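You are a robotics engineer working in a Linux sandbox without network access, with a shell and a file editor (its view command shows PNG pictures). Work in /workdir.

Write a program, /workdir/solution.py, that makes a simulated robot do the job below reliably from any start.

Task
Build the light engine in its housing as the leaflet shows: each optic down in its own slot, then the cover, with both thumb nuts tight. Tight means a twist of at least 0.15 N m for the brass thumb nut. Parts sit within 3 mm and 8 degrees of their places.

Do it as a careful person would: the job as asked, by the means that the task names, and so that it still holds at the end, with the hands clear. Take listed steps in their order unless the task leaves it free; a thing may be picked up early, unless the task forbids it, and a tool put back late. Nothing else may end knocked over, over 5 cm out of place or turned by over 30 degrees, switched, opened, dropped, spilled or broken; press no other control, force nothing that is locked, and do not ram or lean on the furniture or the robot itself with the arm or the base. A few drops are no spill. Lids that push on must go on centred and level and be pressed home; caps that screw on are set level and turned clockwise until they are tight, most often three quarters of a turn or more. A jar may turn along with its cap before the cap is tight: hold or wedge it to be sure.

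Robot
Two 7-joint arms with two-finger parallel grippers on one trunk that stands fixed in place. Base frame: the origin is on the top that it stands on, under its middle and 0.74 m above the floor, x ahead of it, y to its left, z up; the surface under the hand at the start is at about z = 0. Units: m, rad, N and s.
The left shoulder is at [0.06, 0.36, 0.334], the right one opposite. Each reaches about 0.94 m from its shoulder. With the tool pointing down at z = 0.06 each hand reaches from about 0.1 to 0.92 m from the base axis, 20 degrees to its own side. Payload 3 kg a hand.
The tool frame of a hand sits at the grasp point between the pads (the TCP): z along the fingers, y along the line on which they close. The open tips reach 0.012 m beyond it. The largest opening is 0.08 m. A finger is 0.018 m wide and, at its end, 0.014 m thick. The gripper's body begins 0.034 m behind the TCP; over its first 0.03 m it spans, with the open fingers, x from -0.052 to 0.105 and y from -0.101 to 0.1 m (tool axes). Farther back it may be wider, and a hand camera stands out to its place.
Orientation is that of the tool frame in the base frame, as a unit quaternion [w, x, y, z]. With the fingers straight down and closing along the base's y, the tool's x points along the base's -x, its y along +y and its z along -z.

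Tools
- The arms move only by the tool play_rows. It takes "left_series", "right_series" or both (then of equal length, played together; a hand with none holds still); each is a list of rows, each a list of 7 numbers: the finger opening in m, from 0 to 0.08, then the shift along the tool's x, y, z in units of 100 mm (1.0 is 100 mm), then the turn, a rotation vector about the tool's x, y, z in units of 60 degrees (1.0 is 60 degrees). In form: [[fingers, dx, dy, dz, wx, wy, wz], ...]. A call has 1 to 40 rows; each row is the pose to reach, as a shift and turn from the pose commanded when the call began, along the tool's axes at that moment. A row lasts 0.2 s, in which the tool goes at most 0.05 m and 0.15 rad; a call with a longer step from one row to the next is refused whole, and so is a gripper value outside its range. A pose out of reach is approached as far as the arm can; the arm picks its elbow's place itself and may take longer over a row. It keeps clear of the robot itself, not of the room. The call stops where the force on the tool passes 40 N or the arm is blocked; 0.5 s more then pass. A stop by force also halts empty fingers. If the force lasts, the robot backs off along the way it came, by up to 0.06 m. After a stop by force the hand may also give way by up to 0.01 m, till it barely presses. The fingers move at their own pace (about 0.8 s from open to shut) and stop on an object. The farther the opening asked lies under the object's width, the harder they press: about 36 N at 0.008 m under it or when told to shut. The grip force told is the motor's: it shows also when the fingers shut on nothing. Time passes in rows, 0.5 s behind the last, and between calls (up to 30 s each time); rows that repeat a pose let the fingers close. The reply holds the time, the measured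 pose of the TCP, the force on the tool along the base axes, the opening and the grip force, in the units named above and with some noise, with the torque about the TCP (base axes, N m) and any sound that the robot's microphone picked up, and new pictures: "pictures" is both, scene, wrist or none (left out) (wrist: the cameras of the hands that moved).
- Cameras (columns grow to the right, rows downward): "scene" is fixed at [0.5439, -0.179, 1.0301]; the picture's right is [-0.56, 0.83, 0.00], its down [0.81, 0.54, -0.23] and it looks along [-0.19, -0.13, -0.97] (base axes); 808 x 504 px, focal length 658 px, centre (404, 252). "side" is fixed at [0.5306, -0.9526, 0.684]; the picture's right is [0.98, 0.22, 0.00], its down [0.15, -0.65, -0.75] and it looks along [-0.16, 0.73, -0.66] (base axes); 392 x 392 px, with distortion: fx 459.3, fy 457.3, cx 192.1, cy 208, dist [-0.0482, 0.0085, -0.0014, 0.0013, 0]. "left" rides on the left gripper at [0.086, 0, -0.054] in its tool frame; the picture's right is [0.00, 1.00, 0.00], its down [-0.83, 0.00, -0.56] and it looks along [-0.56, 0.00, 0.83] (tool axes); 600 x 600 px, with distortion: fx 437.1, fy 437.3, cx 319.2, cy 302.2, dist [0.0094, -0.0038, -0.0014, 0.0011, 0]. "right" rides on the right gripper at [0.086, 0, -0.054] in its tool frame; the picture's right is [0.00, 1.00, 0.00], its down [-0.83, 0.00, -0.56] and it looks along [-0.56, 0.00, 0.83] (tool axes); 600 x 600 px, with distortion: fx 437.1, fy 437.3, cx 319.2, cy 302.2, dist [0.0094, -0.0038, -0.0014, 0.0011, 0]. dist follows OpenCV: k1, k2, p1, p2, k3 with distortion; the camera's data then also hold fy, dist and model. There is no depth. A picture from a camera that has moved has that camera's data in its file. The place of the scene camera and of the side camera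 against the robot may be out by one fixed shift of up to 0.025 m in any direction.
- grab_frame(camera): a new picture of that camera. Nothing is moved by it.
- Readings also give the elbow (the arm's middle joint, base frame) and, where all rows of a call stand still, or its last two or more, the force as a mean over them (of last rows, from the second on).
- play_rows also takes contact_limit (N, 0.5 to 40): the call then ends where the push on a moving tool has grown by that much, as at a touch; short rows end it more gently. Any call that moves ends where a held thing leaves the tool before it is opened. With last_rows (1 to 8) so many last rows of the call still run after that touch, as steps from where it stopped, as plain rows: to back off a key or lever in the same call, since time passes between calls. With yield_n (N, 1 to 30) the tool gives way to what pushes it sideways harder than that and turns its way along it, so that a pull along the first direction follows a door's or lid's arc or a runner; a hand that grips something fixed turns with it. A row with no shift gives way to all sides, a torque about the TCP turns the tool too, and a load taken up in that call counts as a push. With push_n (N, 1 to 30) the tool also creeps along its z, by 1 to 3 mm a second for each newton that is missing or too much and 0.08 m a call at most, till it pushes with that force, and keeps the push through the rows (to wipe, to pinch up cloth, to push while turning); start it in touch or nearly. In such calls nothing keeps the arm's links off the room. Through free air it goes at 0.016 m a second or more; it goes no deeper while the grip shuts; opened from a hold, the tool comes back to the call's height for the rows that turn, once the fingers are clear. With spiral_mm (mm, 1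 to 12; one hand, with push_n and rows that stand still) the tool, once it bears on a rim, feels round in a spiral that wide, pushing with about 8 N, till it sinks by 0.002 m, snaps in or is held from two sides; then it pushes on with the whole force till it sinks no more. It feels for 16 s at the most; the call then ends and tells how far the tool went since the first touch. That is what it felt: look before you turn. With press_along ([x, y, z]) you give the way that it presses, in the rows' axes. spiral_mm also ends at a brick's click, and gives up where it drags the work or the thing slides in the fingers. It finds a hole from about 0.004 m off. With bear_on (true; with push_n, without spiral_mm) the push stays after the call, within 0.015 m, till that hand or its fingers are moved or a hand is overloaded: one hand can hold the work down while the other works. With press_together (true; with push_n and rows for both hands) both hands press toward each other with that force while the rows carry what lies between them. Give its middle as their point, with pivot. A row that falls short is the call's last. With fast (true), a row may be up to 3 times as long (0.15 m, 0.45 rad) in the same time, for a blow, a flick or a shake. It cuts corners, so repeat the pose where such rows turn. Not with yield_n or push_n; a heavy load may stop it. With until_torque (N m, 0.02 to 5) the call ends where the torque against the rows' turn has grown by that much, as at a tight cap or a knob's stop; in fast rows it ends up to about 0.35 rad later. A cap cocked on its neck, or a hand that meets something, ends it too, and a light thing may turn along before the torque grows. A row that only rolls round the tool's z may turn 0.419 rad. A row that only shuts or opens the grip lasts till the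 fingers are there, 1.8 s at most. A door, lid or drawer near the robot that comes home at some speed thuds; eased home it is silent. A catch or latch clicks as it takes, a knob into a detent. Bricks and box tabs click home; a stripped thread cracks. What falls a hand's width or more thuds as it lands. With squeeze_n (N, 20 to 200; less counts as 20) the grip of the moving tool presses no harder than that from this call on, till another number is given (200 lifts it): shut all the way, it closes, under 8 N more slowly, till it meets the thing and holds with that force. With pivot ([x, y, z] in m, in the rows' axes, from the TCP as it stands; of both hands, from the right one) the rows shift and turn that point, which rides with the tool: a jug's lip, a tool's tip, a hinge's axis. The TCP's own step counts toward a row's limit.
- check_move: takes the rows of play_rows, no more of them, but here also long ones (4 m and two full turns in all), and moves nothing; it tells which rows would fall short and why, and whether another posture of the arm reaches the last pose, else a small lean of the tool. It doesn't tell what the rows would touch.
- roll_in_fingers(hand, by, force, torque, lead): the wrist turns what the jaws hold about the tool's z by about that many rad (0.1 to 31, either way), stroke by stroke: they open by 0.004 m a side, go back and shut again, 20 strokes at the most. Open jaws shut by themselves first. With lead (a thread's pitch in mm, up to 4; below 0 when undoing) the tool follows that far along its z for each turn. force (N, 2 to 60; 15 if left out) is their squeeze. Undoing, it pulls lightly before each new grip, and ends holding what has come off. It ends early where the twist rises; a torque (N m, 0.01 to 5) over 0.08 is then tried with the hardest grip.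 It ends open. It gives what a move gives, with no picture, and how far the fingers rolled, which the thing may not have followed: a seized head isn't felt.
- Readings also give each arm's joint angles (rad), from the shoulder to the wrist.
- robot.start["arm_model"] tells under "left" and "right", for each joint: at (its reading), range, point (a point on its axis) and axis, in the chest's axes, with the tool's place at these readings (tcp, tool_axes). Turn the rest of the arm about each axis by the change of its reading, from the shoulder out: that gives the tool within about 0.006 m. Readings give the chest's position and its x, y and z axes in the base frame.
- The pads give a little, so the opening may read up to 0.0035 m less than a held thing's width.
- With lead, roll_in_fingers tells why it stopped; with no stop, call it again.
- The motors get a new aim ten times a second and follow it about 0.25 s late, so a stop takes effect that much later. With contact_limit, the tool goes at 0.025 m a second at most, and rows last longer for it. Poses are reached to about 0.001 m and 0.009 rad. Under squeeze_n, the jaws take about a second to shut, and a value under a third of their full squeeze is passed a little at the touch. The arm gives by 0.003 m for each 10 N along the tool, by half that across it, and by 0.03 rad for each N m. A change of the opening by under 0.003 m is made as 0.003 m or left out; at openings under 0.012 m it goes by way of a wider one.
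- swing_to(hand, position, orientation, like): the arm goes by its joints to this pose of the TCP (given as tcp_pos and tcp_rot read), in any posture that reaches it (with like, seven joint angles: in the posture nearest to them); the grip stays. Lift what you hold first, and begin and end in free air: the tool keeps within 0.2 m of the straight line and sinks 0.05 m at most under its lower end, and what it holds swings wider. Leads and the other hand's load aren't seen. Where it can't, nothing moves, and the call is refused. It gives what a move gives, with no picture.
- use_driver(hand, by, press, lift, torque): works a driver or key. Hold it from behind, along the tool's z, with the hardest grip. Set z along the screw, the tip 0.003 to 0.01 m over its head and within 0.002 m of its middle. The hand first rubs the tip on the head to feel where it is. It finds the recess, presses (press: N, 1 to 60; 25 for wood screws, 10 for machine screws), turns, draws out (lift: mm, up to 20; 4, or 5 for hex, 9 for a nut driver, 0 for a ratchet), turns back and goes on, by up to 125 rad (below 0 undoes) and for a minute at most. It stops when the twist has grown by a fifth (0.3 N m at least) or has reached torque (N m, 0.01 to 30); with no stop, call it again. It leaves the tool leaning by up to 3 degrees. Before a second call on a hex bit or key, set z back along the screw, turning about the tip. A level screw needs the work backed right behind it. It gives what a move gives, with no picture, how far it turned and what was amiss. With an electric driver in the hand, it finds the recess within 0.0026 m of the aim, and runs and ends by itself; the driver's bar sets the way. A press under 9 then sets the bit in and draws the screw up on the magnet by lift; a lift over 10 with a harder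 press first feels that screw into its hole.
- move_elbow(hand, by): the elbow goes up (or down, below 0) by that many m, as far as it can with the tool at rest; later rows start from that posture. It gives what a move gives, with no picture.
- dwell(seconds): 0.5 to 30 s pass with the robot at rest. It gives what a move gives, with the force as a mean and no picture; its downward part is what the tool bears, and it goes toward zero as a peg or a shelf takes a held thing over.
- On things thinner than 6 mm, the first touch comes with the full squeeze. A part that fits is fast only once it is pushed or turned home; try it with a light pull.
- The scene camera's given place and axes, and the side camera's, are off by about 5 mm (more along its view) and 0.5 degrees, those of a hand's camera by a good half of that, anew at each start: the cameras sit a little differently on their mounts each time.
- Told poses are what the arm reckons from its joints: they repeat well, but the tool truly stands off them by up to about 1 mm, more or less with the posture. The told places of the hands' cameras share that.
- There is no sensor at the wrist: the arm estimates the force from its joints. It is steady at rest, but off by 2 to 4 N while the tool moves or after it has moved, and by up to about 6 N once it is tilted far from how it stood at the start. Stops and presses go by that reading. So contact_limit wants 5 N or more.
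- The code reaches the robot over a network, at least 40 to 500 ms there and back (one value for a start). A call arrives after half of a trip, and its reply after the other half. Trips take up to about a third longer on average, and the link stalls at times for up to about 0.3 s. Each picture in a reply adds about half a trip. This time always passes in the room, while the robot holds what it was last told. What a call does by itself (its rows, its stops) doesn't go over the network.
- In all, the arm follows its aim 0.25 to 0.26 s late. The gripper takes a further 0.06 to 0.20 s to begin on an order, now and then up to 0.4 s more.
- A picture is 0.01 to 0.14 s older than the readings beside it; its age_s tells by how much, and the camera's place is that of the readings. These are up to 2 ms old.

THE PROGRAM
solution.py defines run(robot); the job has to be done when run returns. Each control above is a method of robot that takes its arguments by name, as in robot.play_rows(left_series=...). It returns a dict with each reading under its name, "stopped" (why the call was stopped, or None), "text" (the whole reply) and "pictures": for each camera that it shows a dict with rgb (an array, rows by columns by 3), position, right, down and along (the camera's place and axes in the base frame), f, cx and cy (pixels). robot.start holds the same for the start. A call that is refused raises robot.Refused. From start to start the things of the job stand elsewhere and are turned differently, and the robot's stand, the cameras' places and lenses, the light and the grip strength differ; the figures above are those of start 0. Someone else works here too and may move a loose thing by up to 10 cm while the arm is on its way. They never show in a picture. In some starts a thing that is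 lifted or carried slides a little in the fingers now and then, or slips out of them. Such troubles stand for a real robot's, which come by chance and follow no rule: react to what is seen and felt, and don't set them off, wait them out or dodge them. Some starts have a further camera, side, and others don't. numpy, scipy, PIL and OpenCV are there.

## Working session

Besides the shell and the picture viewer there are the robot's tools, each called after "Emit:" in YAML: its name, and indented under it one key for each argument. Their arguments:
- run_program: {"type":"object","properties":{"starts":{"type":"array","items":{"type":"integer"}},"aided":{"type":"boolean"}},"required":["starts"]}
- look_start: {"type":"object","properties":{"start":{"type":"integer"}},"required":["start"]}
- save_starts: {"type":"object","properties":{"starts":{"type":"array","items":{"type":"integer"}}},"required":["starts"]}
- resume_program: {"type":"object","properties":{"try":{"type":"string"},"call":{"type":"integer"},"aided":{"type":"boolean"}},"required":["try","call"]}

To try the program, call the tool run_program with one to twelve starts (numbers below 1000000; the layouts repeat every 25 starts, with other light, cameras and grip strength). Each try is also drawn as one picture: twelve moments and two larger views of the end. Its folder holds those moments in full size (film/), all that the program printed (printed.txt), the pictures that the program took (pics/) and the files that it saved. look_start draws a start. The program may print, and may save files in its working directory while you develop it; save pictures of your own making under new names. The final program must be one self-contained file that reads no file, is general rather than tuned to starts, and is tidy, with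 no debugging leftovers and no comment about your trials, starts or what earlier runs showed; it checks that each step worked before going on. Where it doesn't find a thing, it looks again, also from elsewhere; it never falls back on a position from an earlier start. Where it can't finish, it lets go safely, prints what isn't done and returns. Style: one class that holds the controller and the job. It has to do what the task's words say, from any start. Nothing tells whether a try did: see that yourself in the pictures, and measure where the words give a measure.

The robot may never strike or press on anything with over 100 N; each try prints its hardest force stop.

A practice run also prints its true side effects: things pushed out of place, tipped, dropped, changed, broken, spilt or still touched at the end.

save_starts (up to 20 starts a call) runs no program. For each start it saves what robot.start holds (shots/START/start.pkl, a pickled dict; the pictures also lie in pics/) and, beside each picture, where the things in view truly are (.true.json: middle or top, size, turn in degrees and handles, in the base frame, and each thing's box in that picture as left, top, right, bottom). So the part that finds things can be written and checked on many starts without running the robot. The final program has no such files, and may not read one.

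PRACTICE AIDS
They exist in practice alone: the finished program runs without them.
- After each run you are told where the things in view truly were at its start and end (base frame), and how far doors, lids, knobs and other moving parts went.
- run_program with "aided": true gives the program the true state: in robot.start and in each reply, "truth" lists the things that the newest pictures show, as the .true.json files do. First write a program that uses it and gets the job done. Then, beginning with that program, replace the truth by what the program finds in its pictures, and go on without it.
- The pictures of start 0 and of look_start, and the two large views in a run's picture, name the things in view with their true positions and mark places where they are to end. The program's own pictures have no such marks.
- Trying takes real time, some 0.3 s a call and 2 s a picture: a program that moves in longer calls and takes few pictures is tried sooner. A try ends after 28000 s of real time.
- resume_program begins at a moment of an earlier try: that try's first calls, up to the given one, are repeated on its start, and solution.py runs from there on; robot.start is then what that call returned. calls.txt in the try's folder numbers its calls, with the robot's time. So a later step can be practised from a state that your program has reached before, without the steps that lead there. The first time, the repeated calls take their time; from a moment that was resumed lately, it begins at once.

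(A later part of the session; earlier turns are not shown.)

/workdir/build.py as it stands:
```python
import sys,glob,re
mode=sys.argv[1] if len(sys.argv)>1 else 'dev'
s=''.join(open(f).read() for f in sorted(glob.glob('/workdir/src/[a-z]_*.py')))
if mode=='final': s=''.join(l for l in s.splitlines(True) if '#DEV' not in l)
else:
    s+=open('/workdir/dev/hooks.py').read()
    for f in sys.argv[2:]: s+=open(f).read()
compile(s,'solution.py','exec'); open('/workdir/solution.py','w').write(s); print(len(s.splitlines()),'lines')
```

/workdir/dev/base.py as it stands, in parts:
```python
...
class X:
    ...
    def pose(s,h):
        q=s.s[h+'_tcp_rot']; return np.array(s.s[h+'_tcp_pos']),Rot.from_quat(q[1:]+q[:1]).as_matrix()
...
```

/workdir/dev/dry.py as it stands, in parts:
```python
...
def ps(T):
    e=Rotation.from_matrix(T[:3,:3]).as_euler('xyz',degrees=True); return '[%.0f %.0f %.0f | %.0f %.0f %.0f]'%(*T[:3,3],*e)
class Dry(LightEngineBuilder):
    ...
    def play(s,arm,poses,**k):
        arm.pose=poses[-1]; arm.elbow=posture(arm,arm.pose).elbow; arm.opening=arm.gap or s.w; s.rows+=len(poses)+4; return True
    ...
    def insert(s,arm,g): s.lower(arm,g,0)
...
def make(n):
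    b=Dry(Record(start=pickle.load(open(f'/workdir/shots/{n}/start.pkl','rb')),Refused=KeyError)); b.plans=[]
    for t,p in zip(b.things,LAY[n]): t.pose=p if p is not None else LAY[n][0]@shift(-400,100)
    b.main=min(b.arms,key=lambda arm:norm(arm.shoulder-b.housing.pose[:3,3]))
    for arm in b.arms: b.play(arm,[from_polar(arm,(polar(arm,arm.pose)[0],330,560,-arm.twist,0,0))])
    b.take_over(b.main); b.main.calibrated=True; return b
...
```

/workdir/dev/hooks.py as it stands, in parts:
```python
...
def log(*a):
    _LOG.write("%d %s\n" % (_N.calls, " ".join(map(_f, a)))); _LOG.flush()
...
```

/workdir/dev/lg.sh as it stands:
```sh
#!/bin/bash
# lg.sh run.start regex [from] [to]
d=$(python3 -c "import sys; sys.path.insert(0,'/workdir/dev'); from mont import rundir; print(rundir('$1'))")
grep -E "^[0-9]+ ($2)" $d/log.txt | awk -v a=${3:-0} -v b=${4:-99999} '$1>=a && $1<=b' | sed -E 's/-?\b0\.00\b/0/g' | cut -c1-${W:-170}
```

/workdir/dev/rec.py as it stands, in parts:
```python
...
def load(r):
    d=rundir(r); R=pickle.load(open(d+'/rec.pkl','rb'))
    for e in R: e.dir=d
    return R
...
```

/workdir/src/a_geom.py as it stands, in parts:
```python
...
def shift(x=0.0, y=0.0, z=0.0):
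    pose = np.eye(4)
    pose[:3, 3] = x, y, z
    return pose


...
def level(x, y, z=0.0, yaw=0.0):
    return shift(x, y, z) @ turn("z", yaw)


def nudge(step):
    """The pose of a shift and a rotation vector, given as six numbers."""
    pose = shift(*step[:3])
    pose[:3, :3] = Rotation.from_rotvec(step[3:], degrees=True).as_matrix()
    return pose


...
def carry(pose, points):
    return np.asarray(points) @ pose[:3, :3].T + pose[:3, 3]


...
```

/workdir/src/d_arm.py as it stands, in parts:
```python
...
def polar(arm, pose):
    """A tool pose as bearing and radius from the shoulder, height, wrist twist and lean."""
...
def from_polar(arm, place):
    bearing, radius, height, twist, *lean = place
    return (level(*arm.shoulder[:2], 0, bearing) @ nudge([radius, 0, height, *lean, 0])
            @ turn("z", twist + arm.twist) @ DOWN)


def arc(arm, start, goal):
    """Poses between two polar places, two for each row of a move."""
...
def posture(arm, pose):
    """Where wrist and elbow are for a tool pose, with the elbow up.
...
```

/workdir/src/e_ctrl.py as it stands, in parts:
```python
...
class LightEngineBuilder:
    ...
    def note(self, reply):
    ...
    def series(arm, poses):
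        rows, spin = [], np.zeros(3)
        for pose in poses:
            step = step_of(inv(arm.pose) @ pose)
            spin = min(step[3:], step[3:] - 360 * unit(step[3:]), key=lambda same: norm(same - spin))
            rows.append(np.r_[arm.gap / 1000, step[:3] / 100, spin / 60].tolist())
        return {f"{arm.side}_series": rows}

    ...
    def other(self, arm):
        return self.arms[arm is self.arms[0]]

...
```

View /workdir/runs/027_start8/film.png

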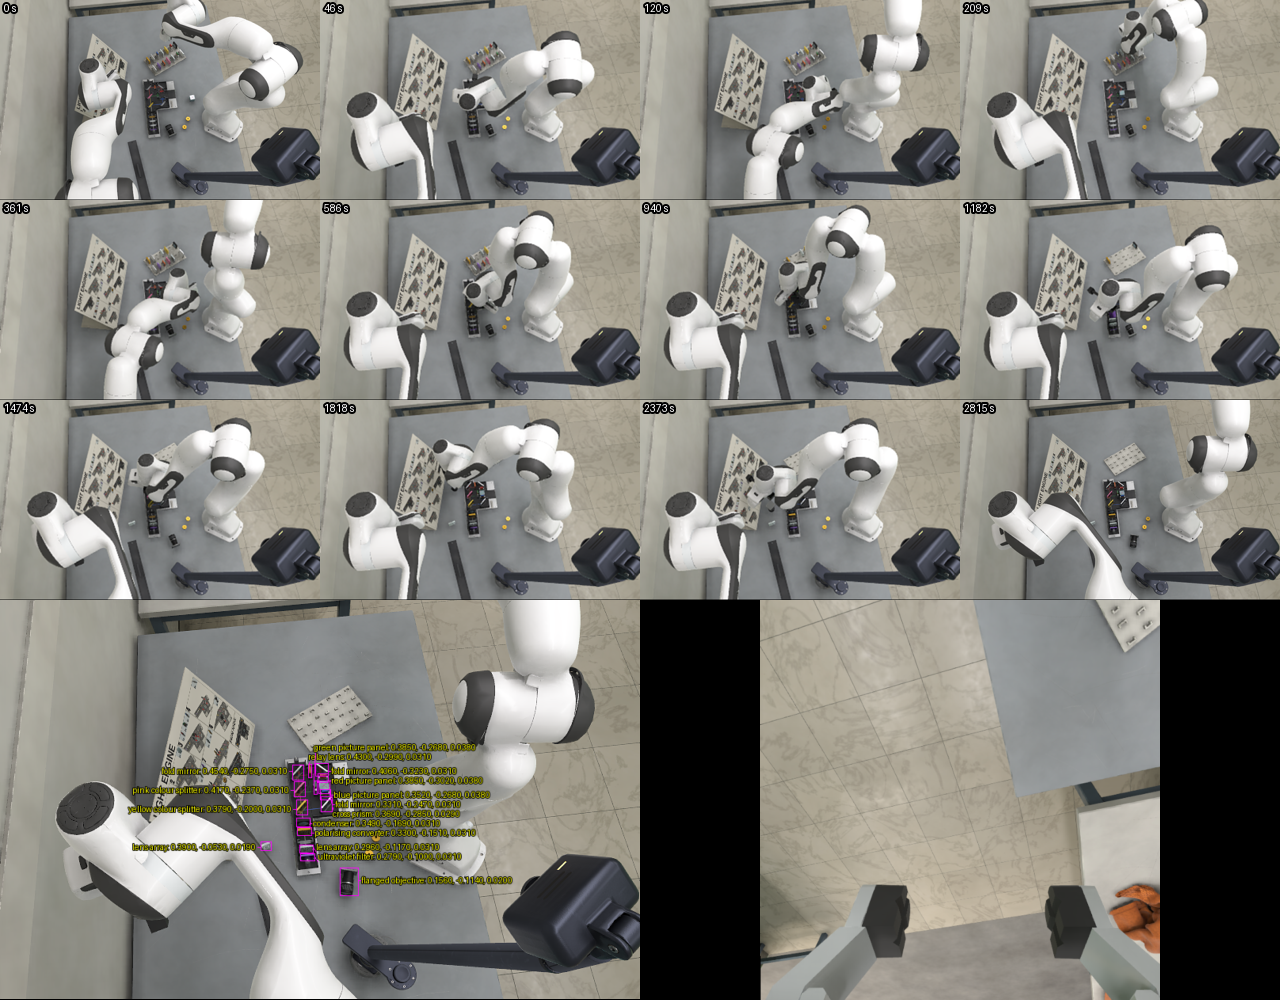

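```bash
cd /workdir && cat > dev/fk.py <<'E'
import sys; sys.path.insert(0,'/workdir/dev')
from dry import *
def fk(model,chest,q):
    T=np.eye(4); pts=[]
    for a,p,q0,qi in zip(model['axis'],model['point'],model['at'],list(q)+list(model['at'][len(q):])):
        p=1000*np.array(p); pts.append(carry(T,p)+chest)
        T=T@shift(*p)@nudge([0,0,0,*np.degrees(qi-q0)*np.array(a)])@shift(*-p)
    return np.array(pts),carry(T,1000*np.array(model['tcp']))+chest
if __name__=='__main__':
    b=make(8); s=b.robot.start; H=level(368.72,-284.68,0,-45.18); Lf=level(545.65,-151.72,3.1,-57.41)
    for q,pol in (([-0.206,0.904,1.072,2.302],[-51,575,78,66,17,-44]),([-0.248,0.784,0.972,2.576],None)):
        P,t=fk(s['arm_model']['left'],1000*np.array(s['chest position']),q)
        print(P[:5]); print(carry(inv(H),P[:5])); print('leaflet frame',carry(inv(Lf),P[:5]))
        if pol:
            j=posture(b.arms[0],from_polar(b.arms[0],pol)); print('model',j.elbow,j.wrist)
E
python3 dev/fk.py; W=230 bash dev/lg.sh 027.8 "option" 780 800
```

```text
[[ 60.1 360.1 334.1]
 [ 60.1 360.1 334.1]
 [303.2 410.9 529.6]
 [342.  344.9 498.5]
 [351.9  41.2 249.8]]
[[-674.9  235.6  334.1]
 [-674.9  235.6  334.1]
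 [-539.6  443.8  529.6]
 [-465.5  424.8  498.5]
 [-243.   217.8  249.8]]
leaflet frame [[-692.8 -133.4  331. ]
 [-692.8 -133.4  331. ]
 [-604.6   98.8  526.5]
 [-528.2   95.9  495.4]
 [-266.9  -59.3  246.7]]
model [214.  194.9 570.6] [335.5  64.3 220.4]
[[ 60.1 360.1 334.1]
 [ 60.1 360.1 334.1]
 [276.4 414.9 557.9]
 [325.2 356.9 525. ]
 [295.9 114.8 217.2]]
[[-674.9  235.6  334.1]
 [-674.9  235.6  334.1]
 [-561.2  427.6  557.9]
 [-485.8  421.3  525. ]
 [-334.7  229.9  217.2]]
leaflet frame [[-692.8 -133.4  331. ]
 [-692.8 -133.4  331. ]
 [-622.4   78.3  554.8]
 [-547.3   88.2  521.9]
 [-359.1  -66.9  214.1]]
792 option left condenser 71.64 [0 -15.00 29.00 | 180.00 -62.00 90.00] True [-72, 602, 19, -123, -6, 27] [-70, 385, 29, 145, -61, -11]
```

```bash
cd /workdir && cat > dev/x8.py <<'E'
# how the elbow drifts, and what move_elbow / swing_to do about it
def DEV_MAIN(b):
    D=[]
    def tell(arm,tag):
        D.append((arm.side,tag,arm.pose.copy(),list(arm.joints),arm.elbow.copy())); log(tag,arm.side,polar(arm,arm.pose),arm.joints,arm.elbow-posture(arm,arm.pose).elbow)
    def go(arm,place):
        w=arc(arm,polar(arm,arm.pose),np.array(place,float))[1::2]
        for i in range(0,len(w),3):
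            b.play(arm,w[i:i+3]); tell(arm,"row")
    def up(arm,by=.1):
        r=b.note(b.robot.move_elbow(hand=arm.side,by=by)); tell(arm,"elbow"); log(r["text"][:150])
    L,R=b.arms
    for arm in b.arms:
        tell(arm,"start"); go(arm,(polar(arm,arm.pose)[0],330,560,-arm.twist,0,0))
    log(b.robot.check_move(**b.series(L,[shift(z=10)@L.pose])))
    go(R,(-60,460,560,-R.twist,0,0))
    for p in ((-75,330,500,0,0,0),(-75,600,300,100,0,0),(-55,500,300,10,26,34),(-55,500,300,66,17,-44)):
        go(L,p)
        if p[1]>400: up(L); up(L)
    go(L,(-40,330,560,-L.twist,0,0)); up(L)
    for p in ((-60,330,400,0,0,0),(30,330,300,0,0,0),(30,450,300,100,0,0),(30,350,200,100,0,0),(-30,330,150,-100,0,0),(-30,500,150,-100,30,-30),(-30,500,150,100,-40,-30)):
        go(R,p)
        if p[1]>400: up(R); up(R)
    _pk.dump(D,open("elbow.pkl","wb"))
E
python3 build.py dev dev/x8.py
```

```text
1848 lines
```

Emit:
run_program:
  starts: [8]
  aided: true

```text
start 8: the program ran to its end; ended at 106 s after 84 calls; force stops 0; side effects: none; picture: runs/028_start8/film.png
truly, at the start (base frame, m): ultraviolet filter middle [0.49, -0.413, 0.027], turned -18.0 degrees; lens array middle [0.461, -0.504, 0.027], turned -18.0 degrees; lens array middle [0.534, -0.494, 0.027], turned -18.0 degrees; polarising converter middle [0.563, -0.403, 0.027], turned -18.0 degrees; condenser middle [0.504, -0.585, 0.027], turned -18.0 degrees; yellow colour splitter middle [0.524, -0.525, 0.027], turned -18.0 degrees; pink colour splitter middle [0.471, -0.474, 0.027], turned -18.0 degrees; fold mirror middle [0.442, -0.565, 0.027], turned -18.0 degrees; fold mirror middle [0.553, -0.433, 0.027], turned -18.0 degrees; fold mirror middle [0.5, -0.383, 0.027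], turned -18.0 degrees; relay lens middle [0.481, -0.443, 0.027], turned -18.0 degrees; blue picture panel middle [0.543, -0.464, 0.034], turned -18.0 degrees; green picture panel middle [0.451, -0.535, 0.034], turned -18.0 degrees; red picture panel middle [0.514, -0.555, 0.034], turned -18.0 degrees; cross prism middle [0.223, -0.371, 0.017], turned -132.0 degrees; flanged objective middle [0.204, -0.148, 0.02], turned 62.0 degrees
truly, at the end (base frame, m): ultraviolet filter middle [0.49, -0.413, 0.027], turned -18.0 degrees; lens array middle [0.461, -0.504, 0.027], turned -18.0 degrees; lens array middle [0.534, -0.494, 0.027], turned -18.0 degrees; polarising converter middle [0.563, -0.403, 0.027], turned -18.0 degrees; condenser middle [0.504, -0.585, 0.027], turned -18.0 degrees; yellow colour splitter middle [0.524, -0.525, 0.027], turned -18.0 degrees; pink colour splitter middle [0.471, -0.474, 0.027], turned -18.0 degrees; fold mirror middle [0.442, -0.565, 0.027], turned -18.0 degrees; fold mirror middle [0.553, -0.433, 0.027], turned -18.0 degrees; fold mirror middle [0.5, -0.383, 0.027], turned -18.0 degrees; relay lens middle [0.481, -0.443, 0.027], turned -18.0 degrees; blue picture panel middle [0.543, -0.464, 0.034], turned -18.0 degrees; green picture panel middle [0.451, -0.535, 0.034], turned -18.0 degrees; red picture panel middle [0.514, -0.555, 0.034], turned -18.0 degrees; cross prism middle [0.223, -0.371, 0.017], turned -132.0 degrees; flanged objective middle [0.204, -0.148, 0.02], turned 62.0 degrees
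```

```bash
cd /workdir && python3 - <<'E'
import pickle,sys,numpy as np
sys.path.insert(0,'dev')
from dry import *
b=make(8)
for side,tag,pose,q,el in pickle.load(open('runs/028_start8/elbow.pkl','rb')):
    a=b.arms[side=='right']
    print(side[0],tag[:3],polar(a,pose).round().astype(int).tolist(),np.round(q,2).tolist(),int(norm(el-posture(a,pose).elbow)))
E
grep -v "row\|^[0-9]* elbow\|start" runs/028_start8/log.txt | cut -c1-500 | head -12
```

```text
l sta [-41, 567, 302, 86, 0, 0] [0.65, 0.09, 0.08, 2.04, -0.01, 1.02, 0.73] 1
l row [-41, 478, 399, 71, 0, 0] [0.64, -0.26, 0.07, 2.18, 0.02, 1.22, 0.44] 6
l row [-41, 389, 496, 55, 0, 0] [0.68, -0.52, 0.03, 2.17, 0.02, 1.5, 0.16] 6
l row [-42, 329, 559, 45, 0, 0] [0.74, -0.66, -0.01, 2.1, -0.0, 1.7, -0.0] 2
r sta [-15, 384, 352, -30, 0, 0] [-0.27, -0.52, -0.0, 2.54, 0.0, 1.13, -0.27] 0
r row [-15, 351, 476, -39, 0, 0] [-0.3, -0.65, 0.02, 2.31, 0.01, 1.48, -0.12] 4
r row [-15, 330, 560, -45, 0, 0] [-0.32, -0.66, 0.03, 2.1, 0.02, 1.7, -0.02] 8
r row [-30, 374, 560, -45, 0, 0] [-0.42, -0.53, -0.07, 2.0, -0.04, 1.67, 0.04] 15
r row [-45, 416, 560, -45, 0, 0] [-0.52, -0.42, -0.2, 1.9, -0.08, 1.64, 0.07] 30
r row [-60, 461, 560, -45, 0, 0] [-0.62, -0.29, -0.34, 1.77, -0.1, 1.65, 0.08] 32
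l row [-52, 330, 542, 31, 0, 0] [0.87, -0.68, 0.02, 2.16, 0.01, 1.66, -0.25] 7
l row [-62, 330, 524, 18, 0, 0] [1.0, -0.69, 0.05, 2.22, 0.03, 1.62, -0.51] 14
l row [-72, 330, 506, 4, 0, 0] [1.16, -0.71, 0.06, 2.27, 0.04, 1.58, -0.75] 17
l row [-75, 330, 500, 0, 0, 0] [1.21, -0.71, 0.07, 2.29, 0.04, 1.56, -0.83] 21
l row [-75, 392, 454, 23, 0, 0] [1.1, -0.54, 0.17, 2.28, 0.09, 1.4, -0.46] 32
l row [-75, 455, 408, 46, 0, 0] [1.0, -0.34, 0.27, 2.22, 0.09, 1.25, -0.06] 30
l row [-75, 517, 361, 69, 0, 0] [0.95, -0.12, 0.35, 2.13, 0.05, 1.13, 0.39] 12
l row [-75, 537, 347, 77, 0, 0] [0.94, -0.05, 0.36, 2.09, 0.02, 1.1, 0.54] 4
l row [-75, 536, 347, 76, 0, 0] [0.94, -0.05, 0.36, 2.09, 0.02, 1.1, 0.54] 5
l elb [-75, 536, 347, 76, 0, 0] [0.94, -0.05, 0.36, 2.09, 0.02, 1.1, 0.54] 5
l elb [-75, 536, 347, 76, 0, 0] [0.94, -0.05, 0.36, 2.09, 0.02, 1.1, 0.54] 5
l row [-71, 529, 337, 62, 5, 7] [0.92, 0.02, 0.35, 2.01, -0.1, 1.25, 0.37] 1
l row [-66, 521, 327, 48, 12, 14] [0.9, 0.09, 0.34, 1.95, -0.21, 1.39, 0.2] 8
l row [-62, 513, 316, 34, 16, 22] [0.88, 0.16, 0.32, 1.88, -0.28, 1.53, -0.0] 14
l row [-58, 506, 307, 20, 22, 29] [0.86, 0.25, 0.31, 1.8, -0.36, 1.69, -0.21] 20
l row [-55, 500, 300, 10, 26, 34] [0.84, 0.31, 0.3, 1.76, -0.4, 1.78, -0.35] 23
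l elb [-55, 500, 300, 10, 26, 34] [0.84, 0.31, 0.3, 1.76, -0.4, 1.78, -0.35] 23
l elb [-55, 500, 300, 10, 26, 34] [0.84, 0.31, 0.3, 1.76, -0.4, 1.78, -0.35] 23
l row [-55, 500, 300, 20, 24, 20] [0.82, 0.14, 0.3, 1.97, -0.39, 1.49, -0.16] 11
l row [-55, 500, 300, 30, 23, 7] [0.8, -0.01, 0.29, 2.16, -0.41, 1.2, 0.05] 1
l row [-55, 500, 300, 40, 21, -7] [0.78, -0.14, 0.28, 2.36, -0.45, 0.88, 0.28] 11
l row [-55, 499, 300, 49, 20, -21] [0.78, -0.23, 0.23, 2.52, -0.59, 0.57, 0.59] 16
l row [-55, 500, 300, 59, 18, -35] [0.61, -0.27, 0.31, 2.62, -0.92, 0.25, 1.07] 26
l row [-55, 500, 300, 66, 17, -44] [0.36, -0.27, 0.49, 2.58, -1.48, 0.09, 1.73] 41
l elb [-55, 500, 300, 66, 17, -44] [0.36, -0.27, 0.49, 2.58, -1.48, 0.09, 1.73] 41
l elb [-55, 500, 300, 66, 17, -44] [0.36, -0.27, 0.49, 2.58, -1.48, 0.09, 1.73] 41
l row [-50, 443, 386, 59, 11, -30] [1.0, -0.59, -0.1, 2.67, -0.47, 0.6, 0.61] 17
l row [-45, 387, 474, 52, 6, -14] [1.09, -0.72, -0.19, 2.42, -0.28, 1.21, 0.34] 53
l row [-40, 330, 560, 45, 0, 0] [1.11, -0.69, -0.25, 2.09, -0.16, 1.72, 0.2] 74
l elb [-40, 331, 560, 45, 0, 0] [0.85, -0.66, -0.09, 2.09, -0.06, 1.7, 0.08] 25
r row [-60, 395, 479, -23, 0, 0] [-0.61, -0.55, -0.33, 2.2, -0.18, 1.47, -0.22] 66
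r row [-60, 330, 401, 0, 0, 0] [-0.57, -0.8, -0.37, 2.55, -0.27, 1.36, -0.52] 107
r row [-39, 331, 377, 0, 0, 0] [-0.36, -0.75, -0.27, 2.61, -0.19, 1.28, -0.6] 70
r row [-18, 329, 354, 0, 0, 0] [-0.15, -0.73, -0.15, 2.67, -0.11, 1.2, -0.69] 38
r row [2, 330, 332, 0, 0, 0] [0.08, -0.69, -0.04, 2.71, -0.02, 1.13, -0.77] 7
r row [23, 330, 307, 0, 0, 0] [0.31, -0.68, 0.1, 2.76, 0.06, 1.05, -0.83] 20
r row [30, 330, 300, 0, 0, 0] [0.39, -0.67, 0.13, 2.77, 0.1, 1.03, -0.87] 28
r row [30, 358, 300, 23, 0, 0] [0.47, -0.56, 0.06, 2.7, 0.04, 1.0, -1.22] 10
r row [30, 385, 299, 46, 0, 0] [0.54, -0.46, -0.02, 2.63, -0.01, 0.97, -1.59] 2
r row [30, 413, 300, 69, 0, 0] [0.61, -0.37, -0.08, 2.55, -0.04, 0.97, -1.96] 9
r row [30, 441, 300, 92, 0, 0] [0.67, -0.28, -0.14, 2.46, -0.05, 0.96, -2.36] 13
r row [30, 450, 300, 100, 0, 0] [0.69, -0.26, -0.16, 2.44, -0.05, 0.96, -2.5] 13
r elb [30, 450, 300, 100, 0, 0] [0.69, -0.26, -0.16, 2.44, -0.05, 0.96, -2.5] 13
r elb [30, 450, 300, 100, 0, 0] [0.69, -0.26, -0.16, 2.44, -0.05, 0.96, -2.5] 13
r row [30, 375, 225, 100, 0, 0] [0.67, -0.36, -0.16, 2.76, -0.08, 0.74, -2.48] 18
r row [30, 350, 200, 100, 0, 0] [0.66, -0.38, -0.15, 2.85, -0.09, 0.67, -2.46] 18
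r row [24, 348, 195, 82, 0, 0] [0.55, -0.37, -0.13, 2.86, -0.09, 0.65, -2.14] 15
r row [19, 347, 191, 64, 0, 0] [0.44, -0.36, -0.12, 2.87, -0.07, 0.64, -1.85] 13
r row [14, 344, 186, 45, 0, 0] [0.32, -0.36, -0.09, 2.88, -0.06, 0.61, -1.53] 10
r row [8, 343, 182, 27, 0, 0] [0.21, -0.34, -0.08, 2.89, -0.04, 0.6, -1.23] 9
r row [3, 341, 177, 9, 0, 0] [0.1, -0.34, -0.05, 2.9, -0.04, 0.58, -0.92] 5
r row [-3, 340, 172, -9, 0, 0] [-0.02, -0.33, -0.04, 2.9, -0.02, 0.57, -0.61] 4
r row [-8, 337, 168, -27, 0, 0] [-0.13, -0.32, -0.01, 2.91, -0.01, 0.56, -0.3] 1
r row [-14, 336, 164, -45, 0, 0] [-0.24, -0.31, 0.0, 2.92, 0.0, 0.53, 0.01] 0
r row [-19, 334, 158, -63, 0, 0] [-0.35, -0.3, 0.02, 2.93, 0.02, 0.51, 0.31] 1
r row [-25, 331, 154, -82, 0, 0] [-0.47, -0.29, 0.05, 2.94, 0.03, 0.5, 0.63] 4
r row [-30, 331, 150, -100, 0, 0] [-0.58, -0.28, 0.07, 2.94, 0.04, 0.48, 0.93] 5
r row [-30, 415, 150, -100, 15, -15] [-0.23, -0.07, -0.25, 2.76, 0.94, 0.28, 0.11] 2
r row [-30, 500, 150, -100, 30, -30] [-0.27, 0.14, -0.31, 2.48, 1.63, 0.56, -0.56] 17
r elb [-30, 500, 150, -100, 30, -30] [-0.27, 0.14, -0.31, 2.48, 1.63, 0.56, -0.56] 17
r elb [-30, 500, 150, -100, 30, -30] [-0.27, 0.14, -0.31, 2.48, 1.63, 0.56, -0.56] 17
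r row [-30, 500, 150, -82, 24, -30] [-0.24, 0.14, -0.29, 2.48, 1.65, 0.43, -0.87] 16
r row [-30, 500, 150, -65, 17, -30] [-0.19, 0.15, -0.27, 2.48, 1.71, 0.29, -1.21] 18
r row [-30, 501, 150, -47, 11, -30] [-0.15, 0.17, -0.26, 2.46, 1.71, 0.16, -1.5] 23
r row [-30, 499, 150, -29, 5, -30] [-0.09, 0.19, -0.26, 2.44, 1.79, 0.04, -1.86] 34
r row [-30, 501, 150, -12, -1, -30] [-0.03, 0.24, -0.28, 2.38, 1.96, -0.06, -2.32] 52
r row [-30, 499, 150, 6, -7, -30] [0.2, 0.3, -0.48, 2.35, 1.98, -0.14, -2.59] 89
r row [-30, 500, 150, 23, -13, -30] [0.45, 0.4, -0.69, 2.35, 1.94, -0.16, -2.79] 129
r row [-30, 500, 150, 41, -20, -30] [0.46, 0.45, -0.64, 2.35, 1.83, -0.27, -2.95] 145
r row [-30, 500, 150, 59, -26, -30] [0.34, 0.48, -0.49, 2.31, 1.8, -0.42, -3.24] 145
r row [-30, 500, 150, 77, -32, -30] [0.31, 0.53, -0.44, 2.27, 1.82, -0.53, -3.56] 155
r row [-30, 500, 150, 83, -34, -30] [0.3, 0.55, -0.42, 2.26, 1.81, -0.57, -3.66] 157
r row [-30, 499, 148, 86, -35, -31] [0.32, 0.56, -0.43, 2.28, 1.76, -0.57, -3.65] 161
r elb [-30, 499, 148, 86, -35, -31] [0.32, 0.56, -0.43, 2.28, 1.76, -0.57, -3.65] 161
r elb [-30, 499, 148, 86, -35, -31] [0.32, 0.56, -0.43, 2.28, 1.76, -0.57, -3.65] 161
19 time: 23.9
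left_tcp_pos: [0.1989, -0.1581, 0.347]
left_tcp_rot: [0.001, 0.371, 0.929, -0.001]
left_wrist_force: [-0.1, -0.5, 0.5]
left_ft_torque: [0.1
20 time: 24.7
left_tcp_pos: [0.1989, -0.1581, 0.347]
left_tcp_rot: [0.001, 0.371, 0.929, -0.001]
left_wrist_force: [-0.1, -0.5, 0.5]
left_ft_torque: [0.1
26 time: 32.2
left_tcp_pos: [0.3466, -0.0494, 0.2999]
```

```bash
cd /workdir && python3 - <<'E'
import pickle,sys,numpy as np
sys.path.insert(0,'dev')
from dry import *
for n in range(25):
    b=make(n); H=b.housing.pose; o=b.other(b.main)
    print(n,b.main.side[0],ps(H),carry(inv(H),o.shoulder)[:2],carry(inv(H),b.main.shoulder)[:2],'leaf',ps(inv(H)@b.leaflet.pose),'rack',ps(inv(H)@b.rack.pose))
E
cat dev/dry2.sh; grep -c "option left" runs/02[0-5]*/log.txt | tr '\n' ' '
```

```text
0 r [381 -302 0 | 0 0 -45] [-693.7  244.9] [-187.5 -267.2] leaf [-7 225 0 | 0 0 5] rack [217 34 0 | 0 0 -10]
1 l [277 197 -0 | 0 0 -134] [549.3 235.8] [  35.6 -268.7] leaf [-159 229 0 | 0 0 -7] rack [207 -29 0 | 0 0 -3]
2 r [369 -289 0 | 0 0 -45] [-676.   243.1] [-169.  -268.1] leaf [-6 208 0 | 0 0 -2] rack [190 -67 0 | 0 0 -23]
3 r [368 -287 -0 | 0 0 -46] [-677.2  233.4] [-163.7 -271.2] leaf [-33 174 0 | 0 0 3] rack [195 23 0 | 0 0 6]
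4 r [369 -286 0 | 0 0 -45] [-676.  235.] [-164.6 -271.7] leaf [-119 241 0 | 0 0 -12] rack [229 48 0 | 0 0 -33]
5 r [298 -216 0 | 0 0 -45] [-576.3  236.6] [ -65.  -270.3] leaf [26 209 0 | 0 0 -3] rack [241 -83 0 | 0 0 18]
6 r [370 -288 0 | 0 0 -45] [-677.7  238.1] [-167.6 -270.1] leaf [20 219 0 | 0 0 -3] rack [252 -13 -0 | 0 0 5]
7 r [368 -288 0 | 0 0 -45] [-676.   238.9] [-166.2 -269.5] leaf [57 125 0 | 0 0 -1] rack [247 -29 0 | 0 0 -21]
8 r [369 -289 0 | 0 0 -45] [-678.1  237.8] [-166.9 -269.3] leaf [113 193 0 | 0 0 12] rack [233 -43 -0 | 0 0 27]
9 r [370 -284 -0 | 0 0 -46] [-679.   224.7] [-161.4 -275.7] leaf [55 217 0 | 0 0 17] rack [219 -25 0 | 0 0 -20]
10 r [369 -287 -0 | 0 0 -45] [-676.7  237.5] [-166.4 -270.4] leaf [-2 211 0 | 0 0 -1] rack [233 -62 0 | 0 0 15]
11 r [300 -215 -0 | 0 0 -46] [-578.1  231.1] [ -64.1 -273.1] leaf [-30 210 0 | 0 0 0] rack [255 57 0 | 0 0 -2]
12 r [371 -286 0 | 0 0 -46] [-679.5  227.7] [-163.9 -274.9] leaf [-60 232 0 | 0 0 13] rack [253 4 0 | 0 0 -16]
13 r [334 -252 -0 | 0 0 -45] [-628.  237.] [-117.2 -270.3] leaf [-20 220 0 | 0 0 -0] rack [231 38 0 | 0 0 -14]
14 r [334 -250 0 | 0 0 -45] [-626.1  233.7] [-113.9 -272.3] leaf [-20 220 0 | 0 0 0] rack [259 15 0 | 0 0 -33]
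15 r [370 -287 -0 | 0 0 -45] [-677.1  238.3] [-167.6 -270.5] leaf [-52 225 0 | 0 0 -7] rack [249 39 0 | 0 0 -9]
16 r [370 -283 0 | 0 0 -46] [-677.2  225. ] [-160.  -275.9] leaf [-101 230 0 | 0 0 -2] rack [256 86 0 | 0 0 -8]
17 r [370 -286 0 | 0 0 -45] [-676.8  235.5] [-166.  -271.8] leaf [-60 233 0 | 0 0 -5] rack [247 33 -0 | 0 0 -7]
18 r [372 -287 -0 | 0 0 -45] [-679.7  232.4] [-166.9 -273. ] leaf [4 202 0 | 0 0 -3] rack [257 -13 0 | 0 0 31]
19 r [369 -290 -0 | 0 0 -45] [-677.5  242.4] [-169.7 -268. ] leaf [-56 211 0 | 0 0 -0] rack [246 34 0 | 0 0 4]
20 r [369 -286 -0 | 0 0 -45] [-676.3  234.6] [-164.5 -271.8] leaf [0 224 0 | 0 0 8] rack [216 31 0 | 0 0 9]
21 r [353 -279 0 | 0 0 -45] [-659.5  245.1] [-150.4 -264. ] leaf [-20 220 0 | 0 0 -0] rack [280 -3 0 | 0 0 -24]
22 r [370 -287 0 | 0 0 -45] [-677.7  236.9] [-167.4 -271.1] leaf [-39 230 0 | 0 0 -8] rack [210 -24 0 | 0 0 -3]
23 r [369 -287 0 | 0 0 -45] [-675.8  238.6] [-166.5 -270.3] leaf [-20 220 0 | 0 0 -0] rack [197 28 0 | 0 0 -3]
24 r [370 -287 0 | 0 0 -45] [-676.8  238.4] [-167.3 -270.3] leaf [75 194 0 | 0 0 1] rack [259 4 -0 | 0 0 -32]
#!/bin/bash
cd /workdir; export OMP_NUM_THREADS=1 OPENBLAS_NUM_THREADS=1
timeout 560 python3 dev/dry.py "list($1)[0::2]" $2 > /tmp/a.txt 2>&1 &  timeout 560 python3 dev/dry.py "list($1)[1::2]" $2 > /tmp/b.txt 2>&1; wait; sort -n /tmp/a.txt /tmp/b.txt
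runs/020_start2/log.txt:10 runs/020_start3/log.txt:3 runs/020_start4/log.txt:4 runs/020_start5/log.txt:9 runs/021_start5/log.txt:0 runs/022_start5/log.txt:7 runs/023_start5/log.txt:0 runs/024_start5/log.txt:0 runs/025_start5/log.txt:0 
```

```bash
cd /workdir && time bash dev/dry2.sh "range(25)"
```

```text
0 23s prism>:31 objec>:16 nut>:35
1 41s prism*:35 red p>*:25 red p*:19 green*:20 blue >*:25 blue *:21 mirro*:23 mirro*:24 mirro*:36 relay>*:16 relay*:16 pink *:24 yello>*:27 yello*:16 lens *:22 lens >*:33 lens *:15 conde*:45 conve*:18 objec*:29 nut*:34
2 7s prism:51 objec:56 nut*:12 nut*:36
3 7s objec*:5 cover*:14 nut*:14
4 8s prism*:22 objec*:51 cover*:6 nut*:8 nut*:25
5 20s prism*:25 red p>:40 red p*:26 green:53 blue >:29 blue *:29 mirro:50 objec*:28 nut*:29
6 8s nut*:8 nut*:25
7 7s objec*:19 cover*:22 nut*:8 nut*:27
8 13s prism*:27 objec>*:25 objec*:11 cover*:13 nut*:10 nut*:25
9 8s prism*:22 objec*:35 cover*:7 nut*:45
10 13s objec>:25 nut*:8
11 21s red p>:24 red p*:16 blue >:24 blue *:29 mirro:48 objec>:38 objec*:17 nut*:19
12 13s prism*:28 objec>:30 objec*:39 cover*:27 nut*:8 nut*:26
13 25s blue >:9 blue *:27 mirro:51 objec*:71 cover>*:24 cover*:9 nut*:19 nut>*:18 nut*:8
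14 17s prism*:43 red p:45 blue >:22 blue *:31 mirro:49 objec*:49 cover*:6 nut>*:41 nut*:9 nut*:9
15 7s prism*:22 objec*:20 cover*:16 nut*:11 nut*:25
16 14s objec*:5 cover*:6 nut*:8 nut>*:18 nut*:24
17 14s objec*:39 cover*:24 nut*:8 nut>*:46 nut*:25
18 17s objec>:52 objec*:10 cover*:7 nut*:8 nut>*:27 nut*:26
19 12s objec>:27 cover*:21
20 18s prism*:23 objec>:22 objec*:16 cover*:30 nut>:24 nut*:35
21 20s blue >:31 blue *:19 mirro:53 objec>*:46 objec*:15 cover*:9 nut*:13
22 14s objec*:6 cover*:13 nut*:9 nut>*:24 nut*:25
23 7s objec*:9 cover*:7 nut*:9
24 9s prism*:22 objec*:22 cover*:16
real	3m11.116s
user	6m1.705s
sys	0m0.155s
```

```bash
cd /workdir && grep -n "check\|'text'" runs/028_start8/log.txt | cut -c1-900; W=250 bash dev/lg.sh 020.5 "" 55 72; grep -h "short" runs/02*/log.txt | sed -E 's/^[0-9]+ //; s/[0-9.]+/N/g' | sort | uniq -c | sort -rn | head -12
```

```text
8:6 {'stopped': None, 'text': 'every row is in reach', 'every row is in reach': '', 'truth': [{'name': 'ultraviolet filter', 'centre': [0.49, -0.413, 0.027], 'size': [0.036, 0.005, 0.038], 'yaw': -18.0, 'tilt': 0, 'foot_top_z': [0.008, 0.046]}, {'name': 'lens array', 'centre': [0.461, -0.504, 0.027], 'size': [0.036, 0.006, 0.038], 'yaw': -18.0, 'tilt': 0, 'foot_top_z': [0.008, 0.046]}, {'name': 'lens array', 'centre': [0.534, -0.494, 0.027], 'size': [0.036, 0.006, 0.038], 'yaw': -18.0, 'tilt': 0, 'foot_top_z': [0.008, 0.046]}, {'name': 'polarising converter', 'centre': [0.563, -0.403, 0.027], 'size': [0.036, 0.008, 0.038], 'yaw': -18.0, 'tilt': 0, 'foot_top_z': [0.008, 0.046]}, {'name': 'condenser', 'centre': [0.504, -0.585, 0.027], 'size': [0.036, 0.008, 0.038], 'yaw': -18.0, 'tilt': 0, 'foot_top_z': [0.008, 0.046]}, {'name': 'yellow colour splitter', 'centre': [0.524, -0.525, 0.027], '
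55 short (row 9: the arm would meet the other arm; short by 0.03 m and 0.087 rad; another posture of the arm reaches the last pos
55 option left prism 69.64 [0 0 26.00 | 180.00 15.00 0] 111111 [-80, 646, 26, -33, -15, -3] [-68, 622, 38, -22, -14, -6]
56 short (row 12: the arm would meet the robot's body; short by 0.027 m and 0.0 rad; another posture of the arm reaches the last 
56 option left prism 71.76 [0 0 26.00 | 180.00 15.00 0] 111111 [-80, 646, 26, -33, -15, -3] [-68, 622, 38, -112, -6, 14]
57 short (row 12: the arm would meet the robot's body; short by 0.027 m and 0.0 rad; another posture of the arm reaches the last 
57 option left prism 49.68 [0 0 26.00 | 180.00 15.00 0] 111111 [-80, 646, 26, -33, -15, -3] [-54, 793, 26, 39, -2, -15]
58 short (row 12: the arm would meet the robot's body; short by 0.027 m and 0.0 rad; another posture of the arm reaches the last 
58 option left prism 50.23 [0 0 26.00 | 180.00 15.00 0] 111111 [-80, 646, 26, -33, -15, -3] [-54, 793, 26, 9, -9, -12]
59 short (row 12: the arm would meet the robot's body; short by 0.027 m and 0.0 rad; another posture of the arm reaches the last 
59 option right prism 57.32 [0 0 26.00 | 180.00 -45.00 180.00] 111111 [37, 139, 26, -60, 12, 43] [10, 478, 26, -145, 44, -8]
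60 short (row 11: the arm would meet the robot's body; short by 0.032 m and 0.0 rad; another posture of the arm reaches the last 
60 option right prism 58.39 [0 0 26.00 | 180.00 -45.00 180.00] 111111 [37, 139, 26, -60, 12, 43] [10, 478, 26, -175, 35, -29]
61 short (row 11: the arm would meet the robot's body; short by 0.032 m and 0.0 rad; another posture of the arm reaches the last 
61 option left prism 87.06 [0 0 26.00 | 180.00 -45.00 180.00] 111111 [-80, 646, 26, 147, -44, -9] [-54, 793, 26, -111, 18, -41]
64 locate prism 0.97 80 [169.88 -274.90 0 | 0 0 20.96] [-0.15 1.75 0 | 0 0 -0.81]
67 STOP stopped in row 1 (left hand): the arm was blocked (forearm on something outside); the commanded pose is now the measured one
67 extra {'the left forearm leant on something, up to 55 N': ''}
67 gripped 31.90 [0.20 2.00 1.50] [1.83 -1.16 -27.44 | 0.25 -0.49 0.03]
69 SETBACK the fingers did not close on the prism
69 unwind [0.145, 1.353, 1.166, 1.817, -0.569, 0.785, 1.723] [187.04 120.88 -151.28]
     38 short (row N: the arm would meet the other arm; short by N m and N rad; another posture of the arm reaches the last po
     18 short (row N: the arm would meet the other arm; short by N m and N rad; another posture of the arm reaches the last p
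     16 short (row N: the arm would meet the other arm; short by N m and N rad; another posture of the arm reaches the last pos
     15 short (row N: the arm would meet the other arm; short by N m and N rad; no clear posture reaches the last pose from h
     13 short (row N: the arm would meet the robot's body; short by N m and N rad; another posture of the arm reaches the last 
     10 short (row N: the arm would meet the other arm; short by N m and N rad; no clear posture reaches the last pose from he
      6 short (row N: the arm would meet the robot's body; short by N m and N rad; another posture of the arm reaches the last p
      4 short (row N: the arm would meet the other arm; short by N m and N rad; another posture of the arm reaches the last pose
      2 short (row N: the arm would meet the robot's body; short by N m and N rad; another posture of the arm reaches the las
      2 short (row N: the arm would meet the other arm; short by N m and N rad; no clear posture reaches the last pose from here
      2 extra {'right hand out of reach, approached as far as the arm can': 'row N (row N: joint N, N at its end (N is at the shoulder); short by N m and N rad)'}
      2 extra {'left hand out of reach, approached as far as the arm can': 'row N (row N: the arm would meet the other arm; short by N m and N rad)'}
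```

```bash
cd /workdir && cat dev/t14.py dev/ed.py; W=230 bash dev/lg.sh 027.8 "(found|examined) objective"; cat dev/t11.py dev/t11.sh
```

```text
# t14.py run call[,call] : last fit of each call, in its last three views
import sys; sys.path.insert(0,'/workdir/dev')
from drops import *
R=load(sys.argv[1]); ims=[]
for c in eval(sys.argv[2]+','):
    e=[e for e in R if e.op=='fit' and e.call==c][-6:][0]; f=form(e)
    for v in views(e)[-3:]: ims.append(cut(v,carry(e.out,f.middle),int(sys.argv[3]),1.4*np.ptp(f.points,axis=0).max()+5,[(f,e.out,e.covered)] if len(sys.argv)<6 else [],str(c)))
mont(ims,int(sys.argv[4]),'/workdir/view/m1.png')
class F:
    def __init__(s,n): import glob; s.p=glob.glob(f'/workdir/src/{n}_*.py')[0] if len(n)==1 else '/workdir/'+n; s.s=open(s.p).read()
    def rep(s,a,b): assert s.s.count(a)==1,(s.s.count(a),a); s.s=s.s.replace(a,b); open(s.p,'w').write(s.s); return s
    def cut(s,a,z,b): i=s.s.index(a); j=s.s.index(z,i+1); s.s=s.s[:i]+b+s.s[j:]; open(s.p,'w').write(s.s); return s
646 examined objective 3 0.85 174.40 [390.53 -52.19 -0.53 | -0.16 -0.22 89.42]
646 found objective slant 0 [-149.31 179.88 20.23]   truth 0.3 0
668 examined objective 3 0.84 186.89 [157.60 -115.87 39.45 | -179.80 -0.05 -119.76]
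668 found objective slant 177 [-268.82 -29.74 18.94]   truth 1.6 0
897 examined objective 3 0.90 179.88 [517.63 -204.37 30.95 | 90.32 -0.09 0.01]
897 found objective slant 90 [62.51 148.46 30.37]   truth 1.2 90
920 examined objective 3 0.88 215.68 [156.30 -115.42 39.84 | 179.68 -0.28 119.42]
920 found objective slant 177 [-269.89 -29.91 18.94]   truth 1.8 0
943 examined objective 3 0.91 175.97 [470.63 -114.23 31.07 | 90.36 -0.06 -90.11]
943 found objective slant 90 [-62.79 178.88 30.42]   truth 1.0 90
970 examined objective 3 0.86 203.32 [157.05 -114.78 39.36 | 179.77 0 119.64]
970 found objective slant 177 [-269.72 -28.99 18.94]   truth 1.6 0
993 examined objective 3 0.87 157.75 [472.15 -114.60 30.88 | 90.50 -0.03 -91.36]
993 found objective slant 90 [-61.77 180.01 30.42]   truth 1.4 90
1020 examined objective 3 0.89 219.89 [156.65 -114.42 39.61 | 179.72 -0.17 119.31]
1020 found objective slant 177 [-270.31 -28.98 18.94]   truth 1.7 0
1043 examined objective 3 0.88 166.16 [470.96 -115.92 30.92 | 90.37 0.02 -89.55]
1043 found objective slant 90 [-61.23 177.79 30.42]   truth 1.2 90
1070 examined objective 3 0.86 206.39 [157.08 -114.72 39.56 | 179.82 0.04 119.37]
1070 found objective slant 177 [-269.73 -28.94 18.94]   truth 1.6 0
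1093 examined objective 3 0.88 168.25 [471.23 -117.25 30.77 | 90.41 -0.04 -89.90]
1093 found objective slant 90 [-60.18 177.12 30.42]   truth 0.8 90
1120 examined objective 3 0.88 215.42 [157.07 -113.91 39.91 | 179.84 0.06 119.71]
1120 found objective slant 177 [-270.31 -28.38 18.94]   truth 1.6 0
1143 examined objective 3 0.87 157.10 [429.91 -115.94 30.20 | 89.38 0.01 90.24]
1143 found objective slant 90 [-62.13 177.20 30.42]   truth 1.2 90
1170 examined objective 3 0.86 209.46 [153.31 -110.49 39.42 | 177.38 -0.31 29.95]
1170 found objective slant 177 [-274.33 -29.11 18.94]   truth 0.6 176
1194 examined objective 3 0.88 148.62 [433.32 -114.81 30.06 | 90.58 -0.18 89.53]
1194 found objective slant 90 [-60.34 180.24 30.42]   truth 0.8 90
1218 examined objective 3 0.82 191.83 [154.32 -111.06 39.71 | -179.94 0 30.13]
1218 found objective slant 177 [-274.15 -28.66 18.94]   truth 1.6 0
1246 examined objective 3 0.90 155.87 [471.50 -115.52 30.19 | 90.47 0.15 -90.09]
1246 found objective slant 90 [-61.26 178.59 30.42]   truth 1.0 90
import sys,os; os.environ['OMP_NUM_THREADS']='1'; sys.path.insert(0,'/workdir/dev')
from drops import *
cv2.setNumThreads(1)
if 'settle' not in globals(): exec(open('/workdir/dev/hunt.py').read())
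D=drops(); NEG=os.environ.get('NEG')
def scene(i):
    e=D[i]; S=pickle.loads(pickle.load(open(e.dir+'/snap.pkl','rb'))[e.call]); vs=views(e)[:3]
    rid=[p for p in S['parts'] if p.holder is not None]
    r=fit(vs,shape(RACK.solids+[s for p in rid for s in plate_solids(p.name,p.holder)]),S['rack'].pose,(2,2,.5,0,0,1),NONE)
    rack=r.pose if r.support>.6 and r.count>200 else S['rack'].pose
    parts=[boxes_of(KINDS[p.name].shape,rack@p.holder if p.holder is not None else p.pose) for p in S['parts'] if p.pose is not None or p.holder is not None]
    parts+=[boxes_of(KINDS[o.name].shape,pickle.load(open(f'/tmp/h/good{j}.pkl','rb'))) for j,o in enumerate(D[:i+bool(NEG)]) if o.run==e.run and j not in (9,39) and os.path.exists(f'/tmp/h/good{j}.pkl')]
    return vs,parts,joined([boxes_of(HOUSING,S['housing'].pose),boxes_of(RACK,rack),boxes_of(LEAFLET,S['leaflet'].pose),*parts]),S,rack
if __name__=='__main__':
  for i in eval(sys.argv[1]):
    e=D[i]
    if e.name=='cover' or e.true and norm((e.at-e.last[:3,3])[:2])>110: continue
    vs,parts,cov,S,rack=scene(i); f=KINDS[e.name].shape
    vs=[masked(v,joined([v.robot,boxes_of(LEAFLET,S['leaflet'].pose),*[b for b in parts if b[1].max()<100]]),cov) for v in vs]
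    c=e.last[:3,3]*(1,1,0)+(0,0,15); t0=time.time()
    G=[T for T in [rack@h for n,h in HOLDERS if n==e.name]+[S['housing'].pose@h for n,h in STEPS if n==e.name] if norm((T[:3,3]-c)[:2])<20]
    r=[x for x in [settle(vs,f,G+any_poses(vs,f,c,cov),cov)] if x.share]
    if not r: print(i,e.name,'NONE'); continue
    b=r[0]; err=norm(carry(b.pose,f.middle)-e.at) if e.true else -1; pickle.dump(b.pose,open(f'/tmp/h/{i}.pkl','wb'))
    if NEG: print(i,e.name[:4],'%.2f/%.0f'%(b.share,b.proof)); continue
    if err<4: pickle.dump(b.pose,open(f'/tmp/h/good{i}.pkl','wb'))
    alt=[x for x in r if (abs(x.pose[:3,2]@b.pose[:3,2]) if e.name in PLATES and 'panel' not in e.name else x.pose[:3,2]@b.pose[:3,2])<.7]
    print(i,e.name[:4],'e%.1f t%.0f/%s %.2f/%.2f'%(err,slant(b.pose),e.true and e.true['tilt'],b.share,b.support),'%.0f/%.0f'%(b.proof,alt[0].proof if alt else 0),'%.0fs'%(time.time()-t0),flush=True)
cd /workdir; (python3 dev/t11.py "range(0,22)" > /tmp/a.txt 2>&1 & python3 dev/t11.py "range(22,41)" > /tmp/b.txt 2>&1; wait); sort -n /tmp/a.txt /tmp/b.txt
```

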